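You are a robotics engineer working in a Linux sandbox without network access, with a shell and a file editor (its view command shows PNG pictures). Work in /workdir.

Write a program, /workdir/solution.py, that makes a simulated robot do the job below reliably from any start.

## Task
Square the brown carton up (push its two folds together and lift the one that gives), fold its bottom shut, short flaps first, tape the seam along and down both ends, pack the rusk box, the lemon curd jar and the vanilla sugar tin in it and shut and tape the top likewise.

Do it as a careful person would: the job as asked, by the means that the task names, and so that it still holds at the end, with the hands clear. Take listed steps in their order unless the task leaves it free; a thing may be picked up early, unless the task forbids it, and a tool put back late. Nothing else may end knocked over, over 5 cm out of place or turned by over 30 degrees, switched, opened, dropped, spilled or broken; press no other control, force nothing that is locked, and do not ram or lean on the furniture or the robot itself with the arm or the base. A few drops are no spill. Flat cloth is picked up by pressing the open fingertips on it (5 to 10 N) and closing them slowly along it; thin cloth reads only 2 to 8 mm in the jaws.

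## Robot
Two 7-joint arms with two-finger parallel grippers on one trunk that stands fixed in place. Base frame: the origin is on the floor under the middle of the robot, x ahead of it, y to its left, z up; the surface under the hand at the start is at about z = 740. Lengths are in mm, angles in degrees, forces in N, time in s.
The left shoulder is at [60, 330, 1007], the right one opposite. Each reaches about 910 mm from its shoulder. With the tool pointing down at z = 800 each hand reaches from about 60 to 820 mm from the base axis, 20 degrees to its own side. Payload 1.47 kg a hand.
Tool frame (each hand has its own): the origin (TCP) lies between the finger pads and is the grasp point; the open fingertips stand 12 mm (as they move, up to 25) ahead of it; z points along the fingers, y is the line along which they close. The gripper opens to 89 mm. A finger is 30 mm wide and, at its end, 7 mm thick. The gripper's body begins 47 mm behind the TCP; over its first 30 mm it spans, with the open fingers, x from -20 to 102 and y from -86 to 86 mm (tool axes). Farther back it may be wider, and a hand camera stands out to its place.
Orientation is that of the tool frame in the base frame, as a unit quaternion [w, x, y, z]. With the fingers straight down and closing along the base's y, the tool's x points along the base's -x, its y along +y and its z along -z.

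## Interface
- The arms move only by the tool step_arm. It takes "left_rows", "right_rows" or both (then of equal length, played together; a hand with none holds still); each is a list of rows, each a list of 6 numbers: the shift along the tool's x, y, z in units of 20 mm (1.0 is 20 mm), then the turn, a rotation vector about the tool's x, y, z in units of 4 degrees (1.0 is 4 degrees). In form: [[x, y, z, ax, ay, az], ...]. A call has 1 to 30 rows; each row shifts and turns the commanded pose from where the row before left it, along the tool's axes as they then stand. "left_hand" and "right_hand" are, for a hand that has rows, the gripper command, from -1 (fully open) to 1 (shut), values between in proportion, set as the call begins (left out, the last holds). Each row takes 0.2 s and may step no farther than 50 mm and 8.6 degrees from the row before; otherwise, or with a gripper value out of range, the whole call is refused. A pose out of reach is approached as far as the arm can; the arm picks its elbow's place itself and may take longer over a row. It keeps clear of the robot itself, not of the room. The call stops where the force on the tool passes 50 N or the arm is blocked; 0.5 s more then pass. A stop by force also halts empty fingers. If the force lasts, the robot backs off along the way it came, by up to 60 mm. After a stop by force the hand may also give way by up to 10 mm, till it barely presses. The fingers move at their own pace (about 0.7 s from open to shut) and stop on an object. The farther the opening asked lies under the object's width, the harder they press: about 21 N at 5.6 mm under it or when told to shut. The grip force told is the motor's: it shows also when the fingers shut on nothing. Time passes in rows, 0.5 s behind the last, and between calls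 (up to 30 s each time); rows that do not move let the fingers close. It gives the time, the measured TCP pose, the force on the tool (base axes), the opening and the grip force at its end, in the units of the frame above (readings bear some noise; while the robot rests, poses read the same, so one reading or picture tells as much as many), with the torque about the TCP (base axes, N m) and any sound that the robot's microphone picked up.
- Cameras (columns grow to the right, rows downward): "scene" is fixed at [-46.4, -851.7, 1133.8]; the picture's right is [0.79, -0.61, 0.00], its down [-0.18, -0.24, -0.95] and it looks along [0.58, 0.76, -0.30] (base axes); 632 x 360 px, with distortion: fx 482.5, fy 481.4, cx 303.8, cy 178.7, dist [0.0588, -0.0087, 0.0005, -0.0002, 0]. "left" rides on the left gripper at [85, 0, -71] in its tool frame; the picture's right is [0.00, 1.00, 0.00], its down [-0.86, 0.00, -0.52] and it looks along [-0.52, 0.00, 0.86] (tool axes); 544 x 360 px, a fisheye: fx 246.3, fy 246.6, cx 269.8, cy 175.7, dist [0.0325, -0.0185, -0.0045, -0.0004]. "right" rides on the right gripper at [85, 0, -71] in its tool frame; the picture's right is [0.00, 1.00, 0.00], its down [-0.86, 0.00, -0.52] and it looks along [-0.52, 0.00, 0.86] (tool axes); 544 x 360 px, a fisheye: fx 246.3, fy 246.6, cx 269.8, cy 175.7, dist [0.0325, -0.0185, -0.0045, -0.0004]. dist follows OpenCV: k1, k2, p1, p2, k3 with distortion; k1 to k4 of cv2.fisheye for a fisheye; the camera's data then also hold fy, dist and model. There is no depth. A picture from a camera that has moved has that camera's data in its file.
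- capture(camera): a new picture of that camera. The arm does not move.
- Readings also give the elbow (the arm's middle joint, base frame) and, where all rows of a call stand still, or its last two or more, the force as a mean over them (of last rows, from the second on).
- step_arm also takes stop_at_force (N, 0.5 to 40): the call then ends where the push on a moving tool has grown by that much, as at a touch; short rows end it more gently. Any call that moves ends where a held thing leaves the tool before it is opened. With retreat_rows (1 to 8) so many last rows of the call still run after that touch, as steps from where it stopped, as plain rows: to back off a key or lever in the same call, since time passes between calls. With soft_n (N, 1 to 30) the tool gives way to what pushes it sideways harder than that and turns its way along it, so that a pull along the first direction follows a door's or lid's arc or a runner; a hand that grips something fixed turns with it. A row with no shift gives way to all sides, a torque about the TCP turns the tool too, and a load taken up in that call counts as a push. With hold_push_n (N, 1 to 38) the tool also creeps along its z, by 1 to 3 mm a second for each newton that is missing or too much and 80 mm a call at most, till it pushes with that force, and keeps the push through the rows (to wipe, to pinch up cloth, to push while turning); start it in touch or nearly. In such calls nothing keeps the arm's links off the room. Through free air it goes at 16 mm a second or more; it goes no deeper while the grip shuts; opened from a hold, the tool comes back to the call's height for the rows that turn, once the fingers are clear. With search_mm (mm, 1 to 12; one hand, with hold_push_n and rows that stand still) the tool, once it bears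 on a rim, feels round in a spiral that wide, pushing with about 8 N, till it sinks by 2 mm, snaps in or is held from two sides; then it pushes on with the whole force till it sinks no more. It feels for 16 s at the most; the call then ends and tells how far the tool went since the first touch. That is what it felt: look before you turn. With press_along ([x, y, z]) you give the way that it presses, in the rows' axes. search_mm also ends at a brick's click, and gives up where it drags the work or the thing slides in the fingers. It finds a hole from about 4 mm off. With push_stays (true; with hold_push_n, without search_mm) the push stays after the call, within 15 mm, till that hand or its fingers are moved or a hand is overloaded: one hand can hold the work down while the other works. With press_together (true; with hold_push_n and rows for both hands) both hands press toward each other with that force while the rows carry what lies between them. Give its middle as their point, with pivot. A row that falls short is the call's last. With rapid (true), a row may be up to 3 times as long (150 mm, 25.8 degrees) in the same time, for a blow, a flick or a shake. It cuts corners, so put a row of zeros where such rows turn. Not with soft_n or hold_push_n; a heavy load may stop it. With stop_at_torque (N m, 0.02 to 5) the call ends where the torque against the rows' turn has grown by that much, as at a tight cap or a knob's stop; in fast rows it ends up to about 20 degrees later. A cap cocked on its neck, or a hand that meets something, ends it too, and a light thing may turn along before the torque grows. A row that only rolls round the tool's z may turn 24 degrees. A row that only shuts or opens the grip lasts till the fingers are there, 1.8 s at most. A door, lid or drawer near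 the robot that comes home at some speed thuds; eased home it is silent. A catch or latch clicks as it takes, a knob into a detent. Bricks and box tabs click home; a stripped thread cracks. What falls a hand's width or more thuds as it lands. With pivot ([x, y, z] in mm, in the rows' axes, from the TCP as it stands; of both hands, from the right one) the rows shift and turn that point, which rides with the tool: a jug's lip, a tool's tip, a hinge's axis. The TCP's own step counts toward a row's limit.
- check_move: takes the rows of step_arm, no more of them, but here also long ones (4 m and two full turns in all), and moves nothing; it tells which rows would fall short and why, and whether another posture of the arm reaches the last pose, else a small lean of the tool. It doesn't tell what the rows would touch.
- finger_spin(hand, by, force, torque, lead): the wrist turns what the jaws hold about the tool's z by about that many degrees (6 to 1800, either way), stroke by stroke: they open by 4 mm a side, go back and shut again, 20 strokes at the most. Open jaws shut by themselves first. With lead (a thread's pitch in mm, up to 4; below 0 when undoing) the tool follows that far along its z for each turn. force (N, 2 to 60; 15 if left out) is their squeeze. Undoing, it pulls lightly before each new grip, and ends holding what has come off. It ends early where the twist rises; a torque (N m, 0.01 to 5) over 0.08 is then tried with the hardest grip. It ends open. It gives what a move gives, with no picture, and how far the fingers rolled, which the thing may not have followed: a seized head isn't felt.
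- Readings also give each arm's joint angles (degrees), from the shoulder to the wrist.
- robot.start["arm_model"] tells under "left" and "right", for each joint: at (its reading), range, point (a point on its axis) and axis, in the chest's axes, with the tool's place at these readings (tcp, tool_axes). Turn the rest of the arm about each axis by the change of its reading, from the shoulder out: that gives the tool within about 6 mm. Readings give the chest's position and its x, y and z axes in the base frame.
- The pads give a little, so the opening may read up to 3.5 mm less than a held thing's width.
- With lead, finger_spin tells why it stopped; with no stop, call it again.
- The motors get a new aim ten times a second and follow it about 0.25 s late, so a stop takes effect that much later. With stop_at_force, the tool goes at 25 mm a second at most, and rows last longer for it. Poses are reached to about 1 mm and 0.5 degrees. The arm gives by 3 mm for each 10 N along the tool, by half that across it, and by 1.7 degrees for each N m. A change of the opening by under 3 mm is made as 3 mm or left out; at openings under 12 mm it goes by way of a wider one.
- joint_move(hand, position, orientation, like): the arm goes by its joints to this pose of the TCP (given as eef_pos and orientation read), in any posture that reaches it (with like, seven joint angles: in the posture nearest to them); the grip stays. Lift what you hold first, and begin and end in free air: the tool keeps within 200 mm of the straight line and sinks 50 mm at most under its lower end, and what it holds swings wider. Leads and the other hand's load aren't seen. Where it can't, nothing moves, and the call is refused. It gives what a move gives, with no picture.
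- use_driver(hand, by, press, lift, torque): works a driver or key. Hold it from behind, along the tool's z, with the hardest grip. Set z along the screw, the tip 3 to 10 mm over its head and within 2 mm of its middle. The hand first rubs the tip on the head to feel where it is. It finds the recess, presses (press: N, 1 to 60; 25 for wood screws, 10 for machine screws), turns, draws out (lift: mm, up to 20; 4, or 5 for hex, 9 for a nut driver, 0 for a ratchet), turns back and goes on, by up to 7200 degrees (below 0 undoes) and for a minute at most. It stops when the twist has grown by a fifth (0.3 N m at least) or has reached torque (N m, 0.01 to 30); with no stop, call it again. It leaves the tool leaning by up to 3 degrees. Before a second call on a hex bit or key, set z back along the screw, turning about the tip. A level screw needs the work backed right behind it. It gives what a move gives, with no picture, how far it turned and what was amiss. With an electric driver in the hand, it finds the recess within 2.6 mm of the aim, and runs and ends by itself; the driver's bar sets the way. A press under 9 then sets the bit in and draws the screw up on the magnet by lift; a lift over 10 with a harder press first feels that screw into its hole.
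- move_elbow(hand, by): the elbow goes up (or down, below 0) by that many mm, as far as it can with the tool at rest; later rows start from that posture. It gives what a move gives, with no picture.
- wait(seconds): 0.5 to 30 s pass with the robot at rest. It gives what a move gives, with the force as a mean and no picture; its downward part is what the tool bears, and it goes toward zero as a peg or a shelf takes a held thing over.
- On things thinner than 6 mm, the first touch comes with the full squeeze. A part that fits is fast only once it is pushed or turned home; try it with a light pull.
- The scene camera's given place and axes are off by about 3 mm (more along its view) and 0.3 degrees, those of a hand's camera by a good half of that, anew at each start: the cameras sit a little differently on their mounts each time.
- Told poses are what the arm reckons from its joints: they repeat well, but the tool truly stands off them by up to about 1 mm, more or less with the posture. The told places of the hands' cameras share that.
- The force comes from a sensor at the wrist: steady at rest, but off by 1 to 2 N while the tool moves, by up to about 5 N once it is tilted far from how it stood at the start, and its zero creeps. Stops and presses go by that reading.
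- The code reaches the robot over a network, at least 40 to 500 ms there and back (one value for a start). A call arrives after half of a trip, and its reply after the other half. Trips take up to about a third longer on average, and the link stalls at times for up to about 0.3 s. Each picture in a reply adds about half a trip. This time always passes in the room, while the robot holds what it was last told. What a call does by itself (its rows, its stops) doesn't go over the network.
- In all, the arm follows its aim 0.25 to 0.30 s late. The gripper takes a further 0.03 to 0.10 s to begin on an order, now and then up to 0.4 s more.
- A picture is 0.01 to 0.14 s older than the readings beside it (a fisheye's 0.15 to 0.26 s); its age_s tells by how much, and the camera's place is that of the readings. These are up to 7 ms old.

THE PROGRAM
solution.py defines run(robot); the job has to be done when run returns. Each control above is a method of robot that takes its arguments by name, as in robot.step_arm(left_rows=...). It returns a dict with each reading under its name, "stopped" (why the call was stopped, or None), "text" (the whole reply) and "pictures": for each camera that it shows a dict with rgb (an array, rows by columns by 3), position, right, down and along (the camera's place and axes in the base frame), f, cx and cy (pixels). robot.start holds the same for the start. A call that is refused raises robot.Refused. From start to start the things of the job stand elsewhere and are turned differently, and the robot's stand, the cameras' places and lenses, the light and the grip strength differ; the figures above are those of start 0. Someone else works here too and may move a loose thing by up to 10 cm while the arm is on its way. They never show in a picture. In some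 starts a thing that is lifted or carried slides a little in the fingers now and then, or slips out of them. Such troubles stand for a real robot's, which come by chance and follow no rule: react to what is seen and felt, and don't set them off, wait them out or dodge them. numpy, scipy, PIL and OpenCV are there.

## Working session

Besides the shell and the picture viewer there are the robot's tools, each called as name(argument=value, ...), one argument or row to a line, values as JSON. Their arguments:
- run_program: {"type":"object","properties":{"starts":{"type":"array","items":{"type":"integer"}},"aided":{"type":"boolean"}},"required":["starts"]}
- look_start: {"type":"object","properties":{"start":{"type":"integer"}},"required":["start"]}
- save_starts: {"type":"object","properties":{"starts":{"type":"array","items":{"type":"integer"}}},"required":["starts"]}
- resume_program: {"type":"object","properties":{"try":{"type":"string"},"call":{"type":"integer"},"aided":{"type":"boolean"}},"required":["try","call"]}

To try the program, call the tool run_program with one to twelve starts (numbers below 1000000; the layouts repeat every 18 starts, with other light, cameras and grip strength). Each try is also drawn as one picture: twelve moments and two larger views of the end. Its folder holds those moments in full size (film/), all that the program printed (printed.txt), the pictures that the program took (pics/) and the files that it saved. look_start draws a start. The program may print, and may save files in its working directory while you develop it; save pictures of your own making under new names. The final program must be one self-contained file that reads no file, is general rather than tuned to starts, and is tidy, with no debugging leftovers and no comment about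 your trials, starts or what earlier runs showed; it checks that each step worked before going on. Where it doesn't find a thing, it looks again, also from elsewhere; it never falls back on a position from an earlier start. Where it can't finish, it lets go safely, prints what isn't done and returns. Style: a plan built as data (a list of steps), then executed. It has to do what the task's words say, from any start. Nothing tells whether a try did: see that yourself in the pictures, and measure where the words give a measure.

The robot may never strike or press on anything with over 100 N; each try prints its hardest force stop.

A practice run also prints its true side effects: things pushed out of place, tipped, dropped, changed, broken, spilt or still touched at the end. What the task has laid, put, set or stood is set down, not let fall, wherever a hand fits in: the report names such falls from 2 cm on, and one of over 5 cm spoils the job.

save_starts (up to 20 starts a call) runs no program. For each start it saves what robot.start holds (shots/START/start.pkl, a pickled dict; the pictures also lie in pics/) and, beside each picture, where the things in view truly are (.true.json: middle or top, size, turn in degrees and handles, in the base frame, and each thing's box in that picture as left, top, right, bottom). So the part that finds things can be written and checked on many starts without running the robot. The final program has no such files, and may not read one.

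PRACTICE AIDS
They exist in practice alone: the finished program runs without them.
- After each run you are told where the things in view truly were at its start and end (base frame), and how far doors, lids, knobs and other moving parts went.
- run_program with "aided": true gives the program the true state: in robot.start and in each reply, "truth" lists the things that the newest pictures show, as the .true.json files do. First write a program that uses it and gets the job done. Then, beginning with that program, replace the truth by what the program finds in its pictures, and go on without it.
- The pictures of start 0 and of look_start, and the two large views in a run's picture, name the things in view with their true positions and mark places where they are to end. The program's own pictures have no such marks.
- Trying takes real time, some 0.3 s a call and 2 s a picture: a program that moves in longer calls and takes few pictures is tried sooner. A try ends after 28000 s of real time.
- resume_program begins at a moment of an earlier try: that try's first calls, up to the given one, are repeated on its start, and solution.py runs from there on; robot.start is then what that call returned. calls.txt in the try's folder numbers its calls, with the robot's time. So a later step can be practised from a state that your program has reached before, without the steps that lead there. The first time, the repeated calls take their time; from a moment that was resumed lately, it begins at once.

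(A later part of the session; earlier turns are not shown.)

run_program(
  starts=[1000,1001,1002,1003,1004,1005,1006,1007,1008,1009],
  aided=false,
)

```text
start 1000: the program ran to its end; ended at 981 s after 407 calls; force stops 0; side effects: none; picture: runs/071_start1000/film.png
truly, at the start (base frame, mm): brown carton middle [459.0, -179.0, 742.0], turned -95.0 degrees; rusk box middle [599.0, 102.0, 770.0], turned -80.0 degrees; brown carton inside top [415.0, -175.0, 818.0], turned -95.0 degrees; lemon curd jar middle [508.0, 101.0, 772.0], turned -83.0 degrees; vanilla sugar tin middle [421.0, 70.0, 770.0], turned -83.0 degrees; brown carton back wall middle [446.0, -329.0, 751.0], turned to 178.0 degrees (shut 90.0, open 0.0); brown carton back bottom flap middle [357.0, -321.0, 751.0], turned to 0.0 degrees (shut 90.0, open 0.0); gift board middle [510.0, 91.0, 745.0], turned -83.0 degrees; brown carton back top flap middle [534.0, -337.0, 751.0], turned to 0.0 degrees (shut 90.0, open 0.0); brown carton front bottom flap middle [371.0, -171.0, 742.0], turned to 0.0 degrees (shut 90.0, open 0.0); brown carton left wall middle [462.0, -144.0, 748.0], turned to 2.0 degrees (shut 90.0, open 0.0); brown carton left bottom flap middle [378.0, -137.0, 748.0], turned to 0.0 degrees (shut 90.0, open 0.0); brown carton front top flap middle [548.0, -187.0, 742.0], turned to 0.0 degrees (shut 90.0, open 0.0); brown carton left top flap middle [547.0, -152.0, 748.0], turned to 0.0 degrees (shut 90.0, open 0.0); red tape gun middle [418.0, -563.0, 769.0], turned 0.0 degrees; carton leaflet middle [813.0, 23.0, 873.0], turned -93.0 degrees
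truly, at the end (base frame, mm): brown carton middle [506.0, -181.0, 792.0], turned -96.0 degrees; red tape gun middle [417.0, -563.0, 769.0], turned 1.0 degrees; brown carton right top flap middle [424.0, -243.0, 839.0], turned to 89.9 degrees (shut 90.0, open 0.0); brown carton right wall middle [418.0, -281.0, 792.0], turned to 92.2 degrees (shut 90.0, open 0.0); brown carton front top flap middle [468.0, -177.0, 843.0], turned to 90.2 degrees (shut 90.0, open 0.0); brown carton back top flap middle [392.0, -163.0, 843.0], turned to 90.3 degrees (shut 90.0, open 0.0); brown carton back wall middle [354.0, -158.0, 792.0], turned to 87.8 degrees (shut 90.0, open 0.0); brown carton left top flap middle [437.0, -96.0, 839.0], turned to 89.9 degrees (shut 90.0, open 0.0)
truly, parts that move: brown carton back wall turns from 90 (shut) to 0 (open) degrees: 178 at the start, 45 to 178 on the way, 87.8 at the end; brown carton back bottom flap turns from 90 (shut) to 0 (open) degrees: 0 at the start, 0 to 90.3 on the way, 90 at the end; brown carton back top flap turns from 90 (shut) to 0 (open) degrees: 0 at the start, -95.6 to 90.5 on the way, 90.3 at the end; brown carton front bottom flap turns from 90 (shut) to 0 (open) degrees: 0 at the start, 0 to 90.6 on the way, 90 at the end; brown carton left wall turns from 90 (shut) to 0 (open) degrees: 2 at the start, 2 to 135 on the way, 92.2 at the end; brown carton left bottom flap turns from 90 (shut) to 0 (open) degrees: 0 at the start, 0 to 131.2 on the way, 89.7 at the end; brown carton front top flap turns from 90 (shut) to 0 (open) degrees: 0 at the start, -94.9 to 90.3 on the way, 90.2 at the end; brown carton left top flap turns from 90 (shut) to 0 (open) degrees: 0 at the start, 0 to 96.4 on the way, 89.9 at the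 end
The carton is packed, shut and taped.

start 1001: the program ran to its end; ended at 1001 s after 418 calls; force stops 0; side effects: none; picture: runs/071_start1001/film.png
truly, at the start (base frame, mm): brown carton middle [381.0, -183.0, 742.0], turned -78.0 degrees; rusk box middle [307.0, 106.0, 770.0], turned 75.0 degrees; brown carton inside top [338.0, -193.0, 818.0], turned -78.0 degrees; lemon curd jar middle [389.0, 68.0, 772.0], turned 72.0 degrees; vanilla sugar tin middle [481.0, 60.0, 770.0], turned 72.0 degrees; brown carton back wall middle [413.0, -330.0, 751.0], turned to 178.0 degrees (shut 90.0, open 0.0); gift board middle [392.0, 78.0, 745.0], turned 72.0 degrees; brown carton back bottom flap middle [326.0, -349.0, 751.0], turned to 0.0 degrees (shut 90.0, open 0.0); brown carton front bottom flap middle [294.0, -202.0, 742.0], turned to 0.0 degrees (shut 90.0, open 0.0); brown carton back top flap middle [500.0, -311.0, 751.0], turned to 0.0 degrees (shut 90.0, open 0.0); brown carton left wall middle [374.0, -149.0, 748.0], turned to 2.0 degrees (shut 90.0, open 0.0); brown carton left bottom flap middle [291.0, -167.0, 748.0], turned to 0.0 degrees (shut 90.0, open 0.0); brown carton front top flap middle [468.0, -165.0, 742.0], turned to 0.0 degrees (shut 90.0, open 0.0); brown carton left top flap middle [457.0, -131.0, 748.0], turned to 0.0 degrees (shut 90.0, open 0.0); red tape gun middle [421.0, -554.0, 769.0], turned 19.0 degrees; carton leaflet middle [730.0, 53.0, 873.0], turned -99.0 degrees
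truly, at the end (base frame, mm): brown carton middle [501.0, -185.0, 792.0], turned -96.0 degrees; red tape gun middle [420.0, -552.0, 769.0], turned 19.0 degrees; brown carton right top flap middle [419.0, -248.0, 839.0], turned to 90.0 degrees (shut 90.0, open 0.0); brown carton right wall middle [413.0, -286.0, 792.0], turned to 92.3 degrees (shut 90.0, open 0.0); brown carton front top flap middle [463.0, -181.0, 843.0], turned to 90.2 degrees (shut 90.0, open 0.0); brown carton back top flap middle [386.0, -167.0, 843.0], turned to 90.3 degrees (shut 90.0, open 0.0); brown carton back wall middle [348.0, -163.0, 792.0], turned to 87.7 degrees (shut 90.0, open 0.0); brown carton left top flap middle [430.0, -101.0, 839.0], turned to 90.0 degrees (shut 90.0, open 0.0)
truly, parts that move: brown carton back wall turns from 90 (shut) to 0 (open) degrees: 178 at the start, 45 to 178 on the way, 87.7 at the end; brown carton back bottom flap turns from 90 (shut) to 0 (open) degrees: 0 at the start, 0 to 90.3 on the way, 90 at the end; brown carton front bottom flap turns from 90 (shut) to 0 (open) degrees: 0 at the start, 0 to 90.6 on the way, 90 at the end; brown carton back top flap turns from 90 (shut) to 0 (open) degrees: 0 at the start, -95.3 to 90.3 on the way, 90.3 at the end; brown carton left wall turns from 90 (shut) to 0 (open) degrees: 2 at the start, 2 to 135 on the way, 92.3 at the end; brown carton left bottom flap turns from 90 (shut) to 0 (open) degrees: 0 at the start, 0 to 130 on the way, 89.7 at the end; brown carton front top flap turns from 90 (shut) to 0 (open) degrees: 0 at the start, -94.3 to 90.3 on the way, 90.2 at the end; brown carton left top flap turns from 90 (shut) to 0 (open) degrees: 0 at the start, 0 to 96.4 on the way, 90 at the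 end
The carton is packed, shut and taped.

start 1002: the program ran to its end; ended at 1062 s after 416 calls; force stops 0; side effects: none; picture: runs/071_start1002/film.png
truly, at the start (base frame, mm): brown carton middle [423.0, -40.0, 742.0], turned -98.0 degrees; rusk box middle [451.0, 213.0, 770.0], turned -117.0 degrees; brown carton inside top [379.0, -34.0, 818.0], turned -98.0 degrees; lemon curd jar middle [378.0, 266.0, 772.0], turned -120.0 degrees; vanilla sugar tin middle [290.0, 293.0, 770.0], turned -120.0 degrees; gift board middle [373.0, 257.0, 745.0], turned -120.0 degrees; brown carton back wall middle [402.0, -189.0, 751.0], turned to 178.0 degrees (shut 90.0, open 0.0); brown carton back top flap middle [490.0, -201.0, 751.0], turned to 0.0 degrees (shut 90.0, open 0.0); brown carton front top flap middle [511.0, -53.0, 742.0], turned to 0.0 degrees (shut 90.0, open 0.0); brown carton left wall middle [428.0, -6.0, 748.0], turned to 2.0 degrees (shut 90.0, open 0.0); brown carton left top flap middle [512.0, -17.0, 748.0], turned to 0.0 degrees (shut 90.0, open 0.0); brown carton back bottom flap middle [314.0, -177.0, 751.0], turned to 0.0 degrees (shut 90.0, open 0.0); brown carton front bottom flap middle [335.0, -28.0, 742.0], turned to 0.0 degrees (shut 90.0, open 0.0); brown carton left bottom flap middle [343.0, 6.0, 748.0], turned to 0.0 degrees (shut 90.0, open 0.0); red tape gun middle [416.0, -403.0, 769.0], turned -1.0 degrees; carton leaflet middle [782.0, 150.0, 873.0], turned -109.0 degrees
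truly, at the end (base frame, mm): brown carton middle [509.0, -182.0, 792.0], turned -96.0 degrees; red tape gun middle [414.0, -402.0, 769.0], turned -1.0 degrees; brown carton right top flap middle [426.0, -243.0, 839.0], turned to 90.0 degrees (shut 90.0, open 0.0); brown carton right wall middle [420.0, -281.0, 792.0], turned to 92.2 degrees (shut 90.0, open 0.0); checked napkin middle [525.0, -694.0, 758.0], its own corners [[562.0, -661.0, 741.0], [621.0, -752.0, 741.0], [537.0, -791.0, 741.0], [395.0, -585.0, 741.0]], 28% lying open; gift board middle [373.0, 257.0, 745.0], turned -120.0 degrees; brown carton front top flap middle [471.0, -177.0, 843.0], turned to 90.2 degrees (shut 90.0, open 0.0); brown carton back top flap middle [395.0, -163.0, 843.0], turned to 90.3 degrees (shut 90.0, open 0.0); brown carton back wall middle [357.0, -158.0, 792.0], turned to 87.8 degrees (shut 90.0, open 0.0); brown carton left top flap middle [440.0, -97.0, 839.0], turned to 90.0 degrees (shut 90.0, open 0.0)
truly, parts that move: brown carton back wall turns from 90 (shut) to 0 (open) degrees: 178 at the start, 45 to 178 on the way, 87.8 at the end; brown carton back top flap turns from 90 (shut) to 0 (open) degrees: 0 at the start, -94.6 to 90.4 on the way, 90.3 at the end; brown carton front top flap turns from 90 (shut) to 0 (open) degrees: 0 at the start, -95.4 to 90.3 on the way, 90.2 at the end; brown carton left wall turns from 90 (shut) to 0 (open) degrees: 2 at the start, 2 to 135 on the way, 92.2 at the end; brown carton left top flap turns from 90 (shut) to 0 (open) degrees: 0 at the start, 0 to 95.6 on the way, 90 at the end; brown carton back bottom flap turns from 90 (shut) to 0 (open) degrees: 0 at the start, 0 to 90.3 on the way, 90 at the end; brown carton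 front bottom flap turns from 90 (shut) to 0 (open) degrees: 0 at the start, 0 to 90.5 on the way, 90 at the end; brown carton left bottom flap turns from 90 (shut) to 0 (open) degrees: 0 at the start, 0 to 131 on the way, 89.7 at the end
The carton is packed, shut and taped.

start 1003: the program ran to its end; ended at 1034 s after 421 calls; force stops 0; side effects: none; picture: runs/071_start1003/film.png
truly, at the start (base frame, mm): brown carton middle [385.0, -80.0, 742.0], turned -86.0 degrees; rusk box middle [323.0, 290.0, 770.0], turned 15.0 degrees; brown carton inside top [340.0, -83.0, 818.0], turned -86.0 degrees; lemon curd jar middle [332.0, 200.0, 772.0], turned 12.0 degrees; vanilla sugar tin middle [371.0, 116.0, 770.0], turned 12.0 degrees; brown carton back top flap middle [483.0, -224.0, 751.0], turned to 0.0 degrees (shut 90.0, open 0.0); brown carton front top flap middle [474.0, -75.0, 742.0], turned to 0.0 degrees (shut 90.0, open 0.0); brown carton back wall middle [395.0, -230.0, 751.0], turned to 178.0 degrees (shut 90.0, open 0.0); brown carton left top flap middle [467.0, -40.0, 748.0], turned to 0.0 degrees (shut 90.0, open 0.0); brown carton left wall middle [383.0, -45.0, 748.0], turned to 2.0 degrees (shut 90.0, open 0.0); brown carton back bottom flap middle [306.0, -236.0, 751.0], turned to 0.0 degrees (shut 90.0, open 0.0); red tape gun middle [398.0, -406.0, 769.0], turned -1.0 degrees; gift board middle [342.0, 202.0, 745.0], turned 12.0 degrees; brown carton front bottom flap middle [296.0, -86.0, 742.0], turned to 0.0 degrees (shut 90.0, open 0.0); brown carton left bottom flap middle [298.0, -51.0, 748.0], turned to 0.0 degrees (shut 90.0, open 0.0); carton leaflet middle [735.0, 90.0, 873.0], turned -86.0 degrees
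truly, at the end (base frame, mm): brown carton middle [506.0, -178.0, 792.0], turned -95.0 degrees; red tape gun middle [396.0, -402.0, 769.0], turned -1.0 degrees; brown carton right top flap middle [424.0, -241.0, 839.0], turned to 90.0 degrees (shut 90.0, open 0.0); brown carton right wall middle [419.0, -279.0, 792.0], turned to 92.2 degrees (shut 90.0, open 0.0); checked napkin middle [525.0, -694.0, 758.0], its own corners [[562.0, -661.0, 741.0], [621.0, -752.0, 741.0], [537.0, -791.0, 741.0], [395.0, -585.0, 741.0]], 28% lying open; brown carton front top flap middle [468.0, -174.0, 843.0], turned to 90.1 degrees (shut 90.0, open 0.0); brown carton back top flap middle [391.0, -161.0, 843.0], turned to 90.3 degrees (shut 90.0, open 0.0); gift board middle [342.0, 202.0, 745.0], turned 12.0 degrees; brown carton back wall middle [353.0, -157.0, 792.0], turned to 87.8 degrees (shut 90.0, open 0.0)
truly, parts that move: brown carton back top flap turns from 90 (shut) to 0 (open) degrees: 0 at the start, -95.1 to 90.5 on the way, 90.3 at the end; brown carton front top flap turns from 90 (shut) to 0 (open) degrees: 0 at the start, -95.4 to 90.3 on the way, 90.1 at the end; brown carton back wall turns from 90 (shut) to 0 (open) degrees: 178 at the start, 45 to 178 on the way, 87.8 at the end; brown carton left top flap turns from 90 (shut) to 0 (open) degrees: 0 at the start, 0 to 96.5 on the way, 90 at the end; brown carton left wall turns from 90 (shut) to 0 (open) degrees: 2 at the start, 2 to 135 on the way, 92.2 at the end; brown carton back bottom flap turns from 90 (shut) to 0 (open) degrees: 0 at the start, 0 to 90.3 on the way, 90 at the end; brown carton front bottom flap turns from 90 (shut) to 0 (open) degrees: 0 at the start, 0 to 90.6 on the way, 90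 at the end; brown carton left bottom flap turns from 90 (shut) to 0 (open) degrees: 0 at the start, 0 to 134.6 on the way, 89.7 at the end
The carton is packed, shut and taped.

start 1004: the program ran to its end; ended at 1142 s after 454 calls; force stops 0; side effects: none; picture: runs/071_start1004/film.png
truly, at the start (base frame, mm): brown carton middle [452.0, -45.0, 742.0], turned -66.0 degrees; rusk box middle [409.0, 216.0, 770.0], turned 129.0 degrees; brown carton inside top [411.0, -63.0, 818.0], turned -66.0 degrees; lemon curd jar middle [488.0, 261.0, 772.0], turned 126.0 degrees; vanilla sugar tin middle [549.0, 330.0, 770.0], turned 126.0 degrees; brown carton left wall middle [438.0, -13.0, 748.0], turned to 2.0 degrees (shut 90.0, open 0.0); brown carton left bottom flap middle [360.0, -47.0, 748.0], turned to 0.0 degrees (shut 90.0, open 0.0); brown carton front bottom flap middle [371.0, -81.0, 742.0], turned to 0.0 degrees (shut 90.0, open 0.0); brown carton back wall middle [513.0, -183.0, 751.0], turned to 178.0 degrees (shut 90.0, open 0.0); brown carton left top flap middle [516.0, 21.0, 748.0], turned to 0.0 degrees (shut 90.0, open 0.0); brown carton back bottom flap middle [431.0, -218.0, 751.0], turned to 0.0 degrees (shut 90.0, open 0.0); brown carton front top flap middle [534.0, -10.0, 742.0], turned to 0.0 degrees (shut 90.0, open 0.0); gift board middle [482.0, 269.0, 745.0], turned 126.0 degrees; brown carton back top flap middle [594.0, -147.0, 751.0], turned to 0.0 degrees (shut 90.0, open 0.0); red tape gun middle [481.0, -418.0, 769.0], turned 1.0 degrees
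truly, at the end (base frame, mm): brown carton middle [508.0, -181.0, 792.0], turned -96.0 degrees; red tape gun middle [479.0, -417.0, 769.0], turned 2.0 degrees; brown carton right top flap middle [426.0, -244.0, 839.0], turned to 90.0 degrees (shut 90.0, open 0.0); brown carton right wall middle [421.0, -281.0, 792.0], turned to 92.2 degrees (shut 90.0, open 0.0); gift board middle [482.0, 269.0, 745.0], turned 126.0 degrees; checked napkin middle [575.0, -694.0, 758.0], its own corners [[612.0, -661.0, 741.0], [671.0, -752.0, 741.0], [587.0, -791.0, 741.0], [445.0, -585.0, 741.0]], 28% lying open; brown carton front top flap middle [470.0, -177.0, 843.0], turned to 90.1 degrees (shut 90.0, open 0.0); brown carton back top flap middle [394.0, -163.0, 843.0], turned to 90.3 degrees (shut 90.0, open 0.0); brown carton back wall middle [356.0, -160.0, 792.0], turned to 87.8 degrees (shut 90.0, open 0.0); brown carton left top flap middle [437.0, -97.0, 839.0], turned to 90.0 degrees (shut 90.0, open 0.0)
truly, parts that move: brown carton left wall turns from 90 (shut) to 0 (open) degrees: 2 at the start, 2 to 135 on the way, 92.2 at the end; brown carton left bottom flap turns from 90 (shut) to 0 (open) degrees: 0 at the start, 0 to 130 on the way, 89.7 at the end; brown carton front bottom flap turns from 90 (shut) to 0 (open) degrees: 0 at the start, 0 to 90.6 on the way, 90 at the end; brown carton back wall turns from 90 (shut) to 0 (open) degrees: 178 at the start, 45 to 178 on the way, 87.8 at the end; brown carton left top flap turns from 90 (shut) to 0 (open) degrees: 0 at the start, 0 to 96.3 on the way, 90 at the end; brown carton back bottom flap turns from 90 (shut) to 0 (open) degrees: 0 at the start, 0 to 90.3 on the way, 90 at the end; brown carton front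 top flap turns from 90 (shut) to 0 (open) degrees: 0 at the start, -95 to 90.3 on the way, 90.1 at the end; brown carton back top flap turns from 90 (shut) to 0 (open) degrees: 0 at the start, -94.4 to 90.5 on the way, 90.3 at the end
Could not tape the top seam and both ends: the right hand lost what it held.
The carton is packed, shut and taped.

start 1005: the program ran to its end; ended at 1156 s after 473 calls; force stops 0; side effects: none; picture: runs/071_start1005/film.png
truly, at the start (base frame, mm): brown carton middle [413.0, -229.0, 742.0], turned -99.0 degrees; rusk box middle [390.0, 33.0, 770.0], turned 135.0 degrees; brown carton inside top [369.0, -222.0, 818.0], turned -99.0 degrees; lemon curd jar middle [464.0, 86.0, 772.0], turned 132.0 degrees; vanilla sugar tin middle [517.0, 161.0, 770.0], turned 132.0 degrees; gift board middle [457.0, 93.0, 745.0], turned 132.0 degrees; brown carton left wall middle [419.0, -194.0, 748.0], turned to 2.0 degrees (shut 90.0, open 0.0); brown carton left bottom flap middle [335.0, -180.0, 748.0], turned to 0.0 degrees (shut 90.0, open 0.0); brown carton front bottom flap middle [326.0, -215.0, 742.0], turned to 0.0 degrees (shut 90.0, open 0.0); brown carton left top flap middle [503.0, -208.0, 748.0], turned to 0.0 degrees (shut 90.0, open 0.0); brown carton front top flap middle [501.0, -243.0, 742.0], turned to 0.0 degrees (shut 90.0, open 0.0); brown carton back wall middle [389.0, -377.0, 751.0], turned to 178.0 degrees (shut 90.0, open 0.0); brown carton back bottom flap middle [302.0, -362.0, 751.0], turned to 0.0 degrees (shut 90.0, open 0.0); brown carton back top flap middle [477.0, -391.0, 751.0], turned to 0.0 degrees (shut 90.0, open 0.0); brown carton right wall middle [384.0, -412.0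, 744.0], turned to 2.0 degrees (shut 90.0, open 0.0); brown carton right bottom flap middle [300.0, -398.0, 744.0], turned to -0.0 degrees (shut 90.0, open 0.0)
truly, at the end (base frame, mm): brown carton middle [502.0, -219.0, 792.0], turned -96.0 degrees; red tape gun middle [372.0, -604.0, 769.0], turned 10.0 degrees; brown carton right top flap middle [419.0, -281.0, 839.0], turned to 90.0 degrees (shut 90.0, open 0.0); brown carton right wall middle [414.0, -319.0, 792.0], turned to 92.2 degrees (shut 90.0, open 0.0); brown carton front top flap middle [464.0, -215.0, 843.0], turned to 90.1 degrees (shut 90.0, open 0.0); brown carton back top flap middle [388.0, -201.0, 843.0], turned to 90.3 degrees (shut 90.0, open 0.0); brown carton back wall middle [350.0, -197.0, 792.0], turned to 87.8 degrees (shut 90.0, open 0.0); brown carton left top flap middle [432.0, -134.0, 839.0], turned to 89.9 degrees (shut 90.0, open 0.0)
truly, parts that move: brown carton left wall turns from 90 (shut) to 0 (open) degrees: 2 at the start, 2 to 135 on the way, 92.2 at the end; brown carton left bottom flap turns from 90 (shut) to 0 (open) degrees: 0 at the start, 0 to 131.3 on the way, 89.7 at the end; brown carton front bottom flap turns from 90 (shut) to 0 (open) degrees: 0 at the start, 0 to 90.7 on the way, 90 at the end; brown carton left top flap turns from 90 (shut) to 0 (open) degrees: 0 at the start, 0 to 96.6 on the way, 89.9 at the end; brown carton front top flap turns from 90 (shut) to 0 (open) degrees: 0 at the start, -95.2 to 90.3 on the way, 90.1 at the end; brown carton back wall turns from 90 (shut) to 0 (open) degrees: 178 at the start, 45 to 178 on the way, 87.8 at the end; brown carton back bottom flap turns from 90 (shut) to 0 (open) degrees: 0 at the start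, 0 to 90.3 on the way, 90 at the end; brown carton back top flap turns from 90 (shut) to 0 (open) degrees: 0 at the start, -95.5 to 90.5 on the way, 90.3 at the end
Could not pack the lemon curd jar: the fingers do not get round the lemon curd jar.
Could not pack the vanilla sugar tin: the right hand lost what it held.
The carton is packed, shut and taped.

start 1006: the program ran to its end; ended at 1017 s after 414 calls; force stops 0; side effects: none; picture: runs/071_start1006/film.png
truly, at the start (base frame, mm): brown carton middle [458.0, -285.0, 742.0], turned -92.0 degrees; rusk box middle [511.0, -62.0, 770.0], turned -149.0 degrees; brown carton inside top [413.0, -284.0, 818.0], turned -92.0 degrees; lemon curd jar middle [478.0, 22.0, 772.0], turned -152.0 degrees; vanilla sugar tin middle [418.0, 93.0, 770.0], turned -152.0 degrees; brown carton left wall middle [459.0, -250.0, 748.0], turned to 2.0 degrees (shut 90.0, open 0.0); brown carton front bottom flap middle [369.0, -282.0, 742.0], turned to 0.0 degrees (shut 90.0, open 0.0); brown carton left bottom flap middle [374.0, -247.0, 748.0], turned to 0.0 degrees (shut 90.0, open 0.0); brown carton back wall middle [452.0, -435.0, 751.0], turned to 178.0 degrees (shut 90.0, open 0.0); brown carton back bottom flap middle [364.0, -432.0, 751.0], turned to 0.0 degrees (shut 90.0, open 0.0); brown carton left top flap middle [544.0, -253.0, 748.0], turned to 0.0 degrees (shut 90.0, open 0.0); brown carton front top flap middle [547.0, -288.0, 742.0], turned to 0.0 degrees (shut 90.0, open 0.0); brown carton back top flap middle [541.0, -438.0, 751.0], turned to 0.0 degrees (shut 90.0, open 0.0); gift board middle [469.0, 18.0, 745.0], turned -152.0 degrees; red tape gun middle [464.0, -637.0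, 769.0], turned 12.0 degrees; carton leaflet middle [827.0, -52.0, 873.0], turned -82.0 degrees
truly, at the end (base frame, mm): brown carton middle [515.0, -298.0, 792.0], turned -99.0 degrees; brown carton right top flap middle [430.0, -355.0, 839.0], turned to 89.9 degrees (shut 90.0, open 0.0); brown carton right wall middle [422.0, -393.0, 792.0], turned to 92.2 degrees (shut 90.0, open 0.0); brown carton front top flap middle [478.0, -291.0, 843.0], turned to 90.2 degrees (shut 90.0, open 0.0); brown carton back top flap middle [402.0, -273.0, 843.0], turned to 90.3 degrees (shut 90.0, open 0.0); red tape gun middle [460.0, -638.0, 769.0], turned 13.0 degrees; brown carton back wall middle [365.0, -267.0, 792.0], turned to 87.8 degrees (shut 90.0, open 0.0); brown carton left top flap middle [450.0, -209.0, 839.0], turned to 89.9 degrees (shut 90.0, open 0.0); brown carton left wall middle [458.0, -172.0, 792.0], turned to 92.2 degrees (shut 90.0, open 0.0)
truly, parts that move: brown carton left wall turns from 90 (shut) to 0 (open) degrees: 2 at the start, 2 to 135 on the way, 92.2 at the end; brown carton front bottom flap turns from 90 (shut) to 0 (open) degrees: 0 at the start, 0 to 90.6 on the way, 90 at the end; brown carton left bottom flap turns from 90 (shut) to 0 (open) degrees: 0 at the start, 0 to 122.5 on the way, 89.7 at the end; brown carton back wall turns from 90 (shut) to 0 (open) degrees: 178 at the start, 45 to 178 on the way, 87.8 at the end; brown carton back bottom flap turns from 90 (shut) to 0 (open) degrees: 0 at the start, 0 to 90.3 on the way, 90 at the end; brown carton left top flap turns from 90 (shut) to 0 (open) degrees: 0 at the start, 0 to 96.7 on the way, 89.9 at the end; brown carton front top flap turns from 90 (shut) to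 0 (open) degrees: 0 at the start, -95.9 to 90.3 on the way, 90.2 at the end; brown carton back top flap turns from 90 (shut) to 0 (open) degrees: 0 at the start, -93.2 to 90.5 on the way, 90.3 at the end
The carton is packed, shut and taped.

start 1007: the program ran to its end; ended at 1091 s after 408 calls; force stops 0; side effects: none; picture: runs/071_start1007/film.png
truly, at the start (base frame, mm): brown carton middle [361.0, -94.0, 742.0], turned -92.0 degrees; rusk box middle [431.0, 275.0, 770.0], turned 30.0 degrees; brown carton inside top [316.0, -92.0, 818.0], turned -92.0 degrees; lemon curd jar middle [464.0, 190.0, 772.0], turned 27.0 degrees; vanilla sugar tin middle [523.0, 119.0, 770.0], turned 27.0 degrees; brown carton front top flap middle [449.0, -98.0, 742.0], turned to 0.0 degrees (shut 90.0, open 0.0); gift board middle [473.0, 195.0, 745.0], turned 27.0 degrees; brown carton left top flap middle [447.0, -63.0, 748.0], turned to 0.0 degrees (shut 90.0, open 0.0); brown carton back top flap middle [443.0, -248.0, 751.0], turned to 0.0 degrees (shut 90.0, open 0.0); brown carton left wall middle [362.0, -59.0, 748.0], turned to 2.0 degrees (shut 90.0, open 0.0); brown carton back wall middle [354.0, -244.0, 751.0], turned to 178.0 degrees (shut 90.0, open 0.0); brown carton front bottom flap middle [272.0, -90.0, 742.0], turned to 0.0 degrees (shut 90.0, open 0.0); brown carton left bottom flap middle [277.0, -55.0, 748.0], turned to 0.0 degrees (shut 90.0, open 0.0); brown carton back bottom flap middle [265.0, -240.0, 751.0], turned to 0.0 degrees (shut 90.0, open 0.0); red tape gun middle [424.0, -493.0, 769.0], turned -11.0 degrees; carton leaflet middle [776.0, 60.0, 873.0], turned -99.0 degrees
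truly, at the end (base frame, mm): brown carton middle [504.0, -178.0, 792.0], turned -95.0 degrees; red tape gun middle [422.0, -491.0, 769.0], turned -11.0 degrees; brown carton right top flap middle [423.0, -242.0, 839.0], turned to 90.0 degrees (shut 90.0, open 0.0); brown carton right wall middle [418.0, -280.0, 792.0], turned to 92.2 degrees (shut 90.0, open 0.0); brown carton front top flap middle [466.0, -175.0, 843.0], turned to 90.3 degrees (shut 90.0, open 0.0); brown carton back top flap middle [389.0, -162.0, 843.0], turned to 90.3 degrees (shut 90.0, open 0.0); checked napkin middle [525.0, -744.0, 758.0], its own corners [[562.0, -711.0, 741.0], [621.0, -802.0, 741.0], [537.0, -841.0, 741.0], [395.0, -635.0, 741.0]], 28% lying open; brown carton back wall middle [351.0, -159.0, 792.0], turned to 87.8 degrees (shut 90.0, open 0.0); gift board middle [473.0, 195.0, 745.0], turned 27.0 degrees; brown carton left top flap middle [432.0, -95.0, 839.0], turned to 90.0 degrees (shut 90.0, open 0.0)
truly, parts that move: brown carton front top flap turns from 90 (shut) to 0 (open) degrees: 0 at the start, -95 to 90.3 on the way, 90.3 at the end; brown carton left top flap turns from 90 (shut) to 0 (open) degrees: 0 at the start, 0 to 95.1 on the way, 90 at the end; brown carton back top flap turns from 90 (shut) to 0 (open) degrees: 0 at the start, -95.2 to 90.4 on the way, 90.3 at the end; brown carton left wall turns from 90 (shut) to 0 (open) degrees: 2 at the start, 2 to 135 on the way, 92.2 at the end; brown carton back wall turns from 90 (shut) to 0 (open) degrees: 178 at the start, 45 to 178 on the way, 87.8 at the end; brown carton front bottom flap turns from 90 (shut) to 0 (open) degrees: 0 at the start, 0 to 90.6 on the way, 90 at the end; brown carton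 left bottom flap turns from 90 (shut) to 0 (open) degrees: 0 at the start, 0 to 130.5 on the way, 89.7 at the end; brown carton back bottom flap turns from 90 (shut) to 0 (open) degrees: 0 at the start, 0 to 90.3 on the way, 90 at the end
The carton is packed, shut and taped.

start 1008: the program ran to its end; ended at 1079 s after 415 calls; force stops 0; side effects: none; picture: runs/071_start1008/film.png
truly, at the start (base frame, mm): brown carton middle [399.0, -190.0, 742.0], turned -68.0 degrees; rusk box middle [342.0, 223.0, 770.0], turned 23.0 degrees; brown carton inside top [357.0, -207.0, 818.0], turned -68.0 degrees; lemon curd jar middle [363.0, 135.0, 772.0], turned 20.0 degrees; vanilla sugar tin middle [412.0, 57.0, 770.0], turned 20.0 degrees; gift board middle [372.0, 138.0, 745.0], turned 20.0 degrees; brown carton back wall middle [455.0, -328.0, 751.0], turned to 178.0 degrees (shut 90.0, open 0.0); brown carton left wall middle [385.0, -157.0, 748.0], turned to 2.0 degrees (shut 90.0, open 0.0); brown carton back bottom flap middle [373.0, -362.0, 751.0], turned to 0.0 degrees (shut 90.0, open 0.0); brown carton front bottom flap middle [316.0, -223.0, 742.0], turned to 0.0 degrees (shut 90.0, open 0.0); brown carton left bottom flap middle [307.0, -189.0, 748.0], turned to 0.0 degrees (shut 90.0, open 0.0); carton leaflet middle [698.0, 23.0, 873.0], turned -90.0 degrees; brown carton back top flap middle [538.0, -295.0, 751.0], turned to 0.0 degrees (shut 90.0, open 0.0); brown carton left top flap middle [464.0, -125.0, 748.0], turned to 0.0 degrees (shut 90.0, open 0.0); brown carton front top flap middle [481.0, -156.0, 742.0], turned to 0.0 degrees (shut 90.0, open 0.0); red tape gun middle [421.0, -525.0, 769.0], turned 2.0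 degrees
truly, at the end (base frame, mm): brown carton middle [507.0, -191.0, 792.0], turned -96.0 degrees; red tape gun middle [421.0, -524.0, 769.0], turned 2.0 degrees; brown carton right top flap middle [425.0, -254.0, 839.0], turned to 90.0 degrees (shut 90.0, open 0.0); brown carton right wall middle [419.0, -291.0, 792.0], turned to 92.2 degrees (shut 90.0, open 0.0); brown carton front top flap middle [469.0, -187.0, 843.0], turned to 90.2 degrees (shut 90.0, open 0.0); brown carton back top flap middle [393.0, -173.0, 843.0], turned to 90.3 degrees (shut 90.0, open 0.0); brown carton back wall middle [355.0, -169.0, 792.0], turned to 87.8 degrees (shut 90.0, open 0.0); checked napkin middle [525.0, -794.0, 758.0], its own corners [[562.0, -761.0, 741.0], [621.0, -852.0, 741.0], [537.0, -891.0, 741.0], [395.0, -685.0, 741.0]], 28% lying open; brown carton left top flap middle [437.0, -107.0, 839.0], turned to 90.0 degrees (shut 90.0, open 0.0)
truly, parts that move: brown carton back wall turns from 90 (shut) to 0 (open) degrees: 178 at the start, 45 to 178 on the way, 87.8 at the end; brown carton left wall turns from 90 (shut) to 0 (open) degrees: 2 at the start, 2 to 135 on the way, 92.2 at the end; brown carton back bottom flap turns from 90 (shut) to 0 (open) degrees: 0 at the start, -0.6 to 90.3 on the way, 90 at the end; brown carton front bottom flap turns from 90 (shut) to 0 (open) degrees: 0 at the start, 0 to 90.8 on the way, 90 at the end; brown carton left bottom flap turns from 90 (shut) to 0 (open) degrees: 0 at the start, 0 to 130.8 on the way, 89.7 at the end; brown carton back top flap turns from 90 (shut) to 0 (open) degrees: 0 at the start, -95.4 to 90.5 on the way, 90.3 at the end; brown carton left top flap turns from 90 (shut) to 0 (open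) degrees: 0 at the start, 0 to 96.8 on the way, 90 at the end; brown carton front top flap turns from 90 (shut) to 0 (open) degrees: 0 at the start, -95 to 90.3 on the way, 90.2 at the end
The carton is packed, shut and taped.

start 1009: the program ran to its end; ended at 1032 s after 412 calls; force stops 0; side effects: none; picture: runs/071_start1009/film.png
truly, at the start (base frame, mm): brown carton middle [369.0, -206.0, 742.0], turned -98.0 degrees; rusk box middle [524.0, 103.0, 770.0], turned -108.0 degrees; brown carton inside top [325.0, -200.0, 818.0], turned -98.0 degrees; lemon curd jar middle [444.0, 144.0, 772.0], turned -111.0 degrees; vanilla sugar tin middle [352.0, 157.0, 770.0], turned -111.0 degrees; gift board middle [440.0, 135.0, 745.0], turned -111.0 degrees; brown carton left wall middle [374.0, -171.0, 748.0], turned to 2.0 degrees (shut 90.0, open 0.0); brown carton left top flap middle [458.0, -183.0, 748.0], turned to 0.0 degrees (shut 90.0, open 0.0); brown carton front top flap middle [457.0, -219.0, 742.0], turned to 0.0 degrees (shut 90.0, open 0.0); brown carton back wall middle [348.0, -355.0, 751.0], turned to 178.0 degrees (shut 90.0, open 0.0); brown carton back top flap middle [436.0, -367.0, 751.0], turned to 0.0 degrees (shut 90.0, open 0.0); brown carton left bottom flap middle [290.0, -160.0, 748.0], turned to 0.0 degrees (shut 90.0, open 0.0); brown carton front bottom flap middle [281.0, -194.0, 742.0], turned to 0.0 degrees (shut 90.0, open 0.0); brown carton back bottom flap middle [260.0, -342.0, 751.0], turned to 0.0 degrees (shut 90.0, open 0.0); brown carton right wall middle [343.0, -390.0, 744.0], turned to 2.0 degrees (shut 90.0, open 0.0); brown carton right top flap middle [428.0, -401.0, 744.0],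 turned to -0.0 degrees (shut 90.0, open 0.0)
truly, at the end (base frame, mm): brown carton middle [507.0, -177.0, 792.0], turned -94.0 degrees; red tape gun middle [438.0, -547.0, 769.0], turned 18.0 degrees; brown carton right top flap middle [427.0, -242.0, 839.0], turned to 90.0 degrees (shut 90.0, open 0.0); brown carton right wall middle [423.0, -280.0, 792.0], turned to 92.2 degrees (shut 90.0, open 0.0); brown carton front top flap middle [469.0, -174.0, 843.0], turned to 90.3 degrees (shut 90.0, open 0.0); brown carton back top flap middle [393.0, -163.0, 843.0], turned to 90.3 degrees (shut 90.0, open 0.0); brown carton back wall middle [354.0, -160.0, 792.0], turned to 87.8 degrees (shut 90.0, open 0.0); brown carton left top flap middle [435.0, -95.0, 839.0], turned to 89.9 degrees (shut 90.0, open 0.0)
truly, parts that move: brown carton left wall turns from 90 (shut) to 0 (open) degrees: 2 at the start, 2 to 135 on the way, 92.2 at the end; brown carton left top flap turns from 90 (shut) to 0 (open) degrees: 0 at the start, 0 to 95.7 on the way, 89.9 at the end; brown carton front top flap turns from 90 (shut) to 0 (open) degrees: 0 at the start, -94.6 to 90.3 on the way, 90.3 at the end; brown carton back wall turns from 90 (shut) to 0 (open) degrees: 178 at the start, 45 to 178 on the way, 87.8 at the end; brown carton back top flap turns from 90 (shut) to 0 (open) degrees: 0 at the start, -94.7 to 90.4 on the way, 90.3 at the end; brown carton left bottom flap turns from 90 (shut) to 0 (open) degrees: 0 at the start, 0 to 129.2 on the way, 89.7 at the end; brown carton front bottom flap turns from 90 (shut) to 0 (open) degrees: 0 at the start, 0 to 90.6 on the way, 90 at the end; brown carton back bottom flap turns from 90 (shut) to 0 (open) degrees: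 0 at the start, 0 to 90.3 on the way, 90 at the end
The carton is packed, shut and taped.
```

```bash
cd /workdir; python tapes.py 071
```

```text
(no output)
```

View /workdir/tmp/v.png

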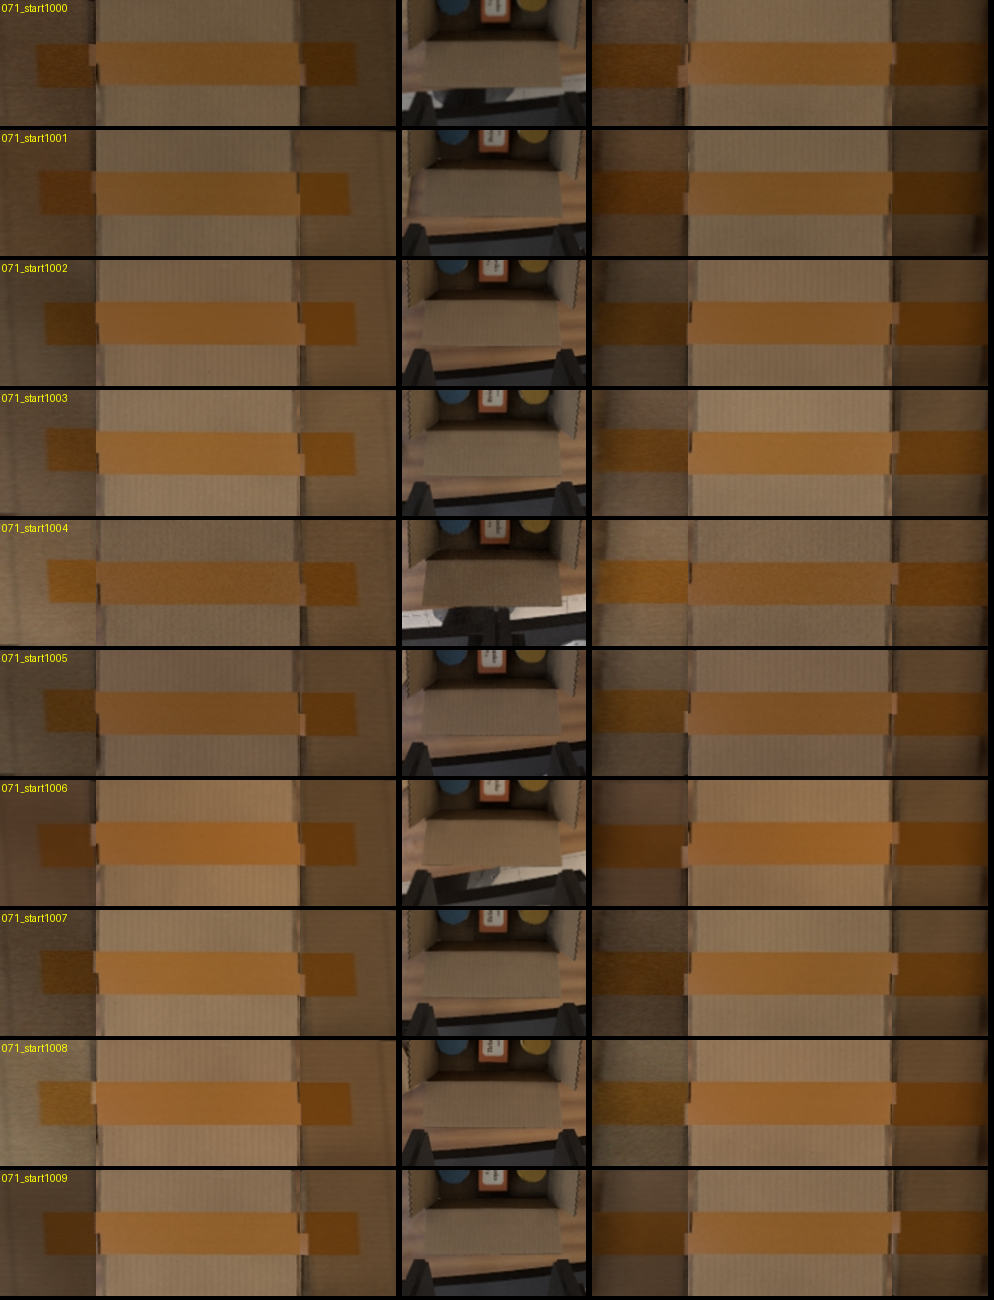

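View /workdir/runs/071_start1005/film.png

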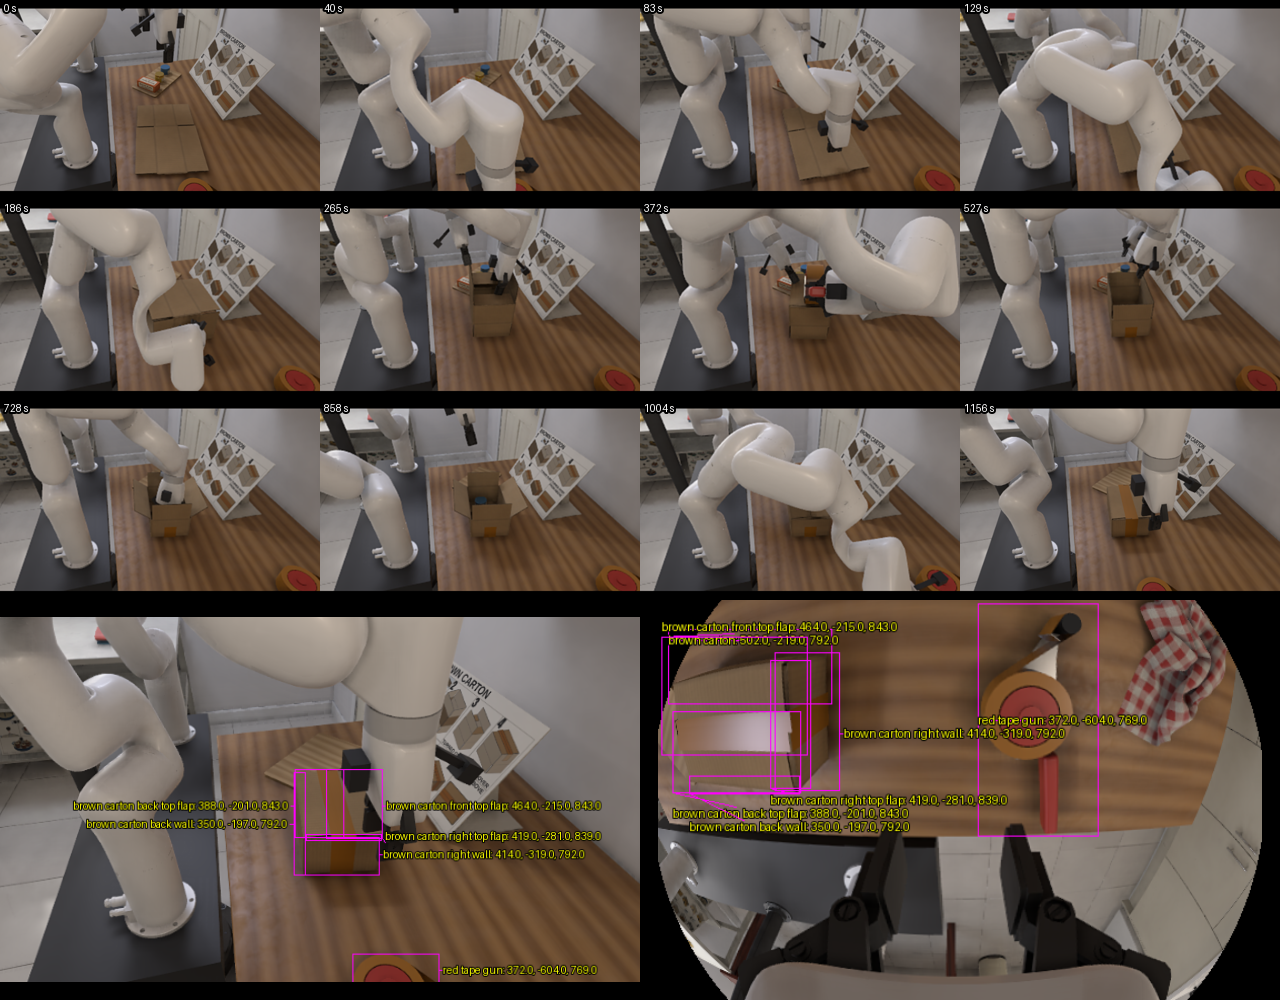

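```bash
cd /workdir
head -5 runs/071_start1005/calls.txt | cut -c1-250; grep -n -i 'stop\|thud' runs/071_start1005/calls.txt | cut -c1-200 | head -20; ls runs/071_start1005/pics | grep png | tr '\n' ' '
```

```text
1 5.7 s step_arm
2 6.8 s wait
3 7.0 s capture
4 9.1 s wait
5 9.2 s capture
000_left.png 000_right.png 000_scene.png 004_left.png 006_left.png 008_left.png 012_right.png 015_right.png 021_right.png 026_right.png 031_right.png 043_right.png 055_right.png 091_right.png 094_right.png 110_right.png 114_right.png 126_right.png 129_right.png 149_right.png 155_right.png 164_right.png 169_right.png 173_right.png 198_right.png 209_right.png 213_left.png 215_right.png 219_right.png 236_right.png 239_right.png 253_right.png 256_right.png 270_right.png 272_right.png 278_left.png 282_left.png 297_right.png 300_right.png 305_left.png 311_right.png 320_right.png 325_left.png 329_left.png 335_right.png 353_right.png 355_right.png 360_left.png 366_right.png 376_right.png 381_left.png 387_right.png 405_right.png 407_right.png 418_right.png 420_right.png 431_right.png 434_right.png 453_right.png 458_right.png 465_right.png 469_right.png 473_right.png 495_right.png 507_right.png 512_left.png 514_right.png 518_right.png 523_right.png 
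```

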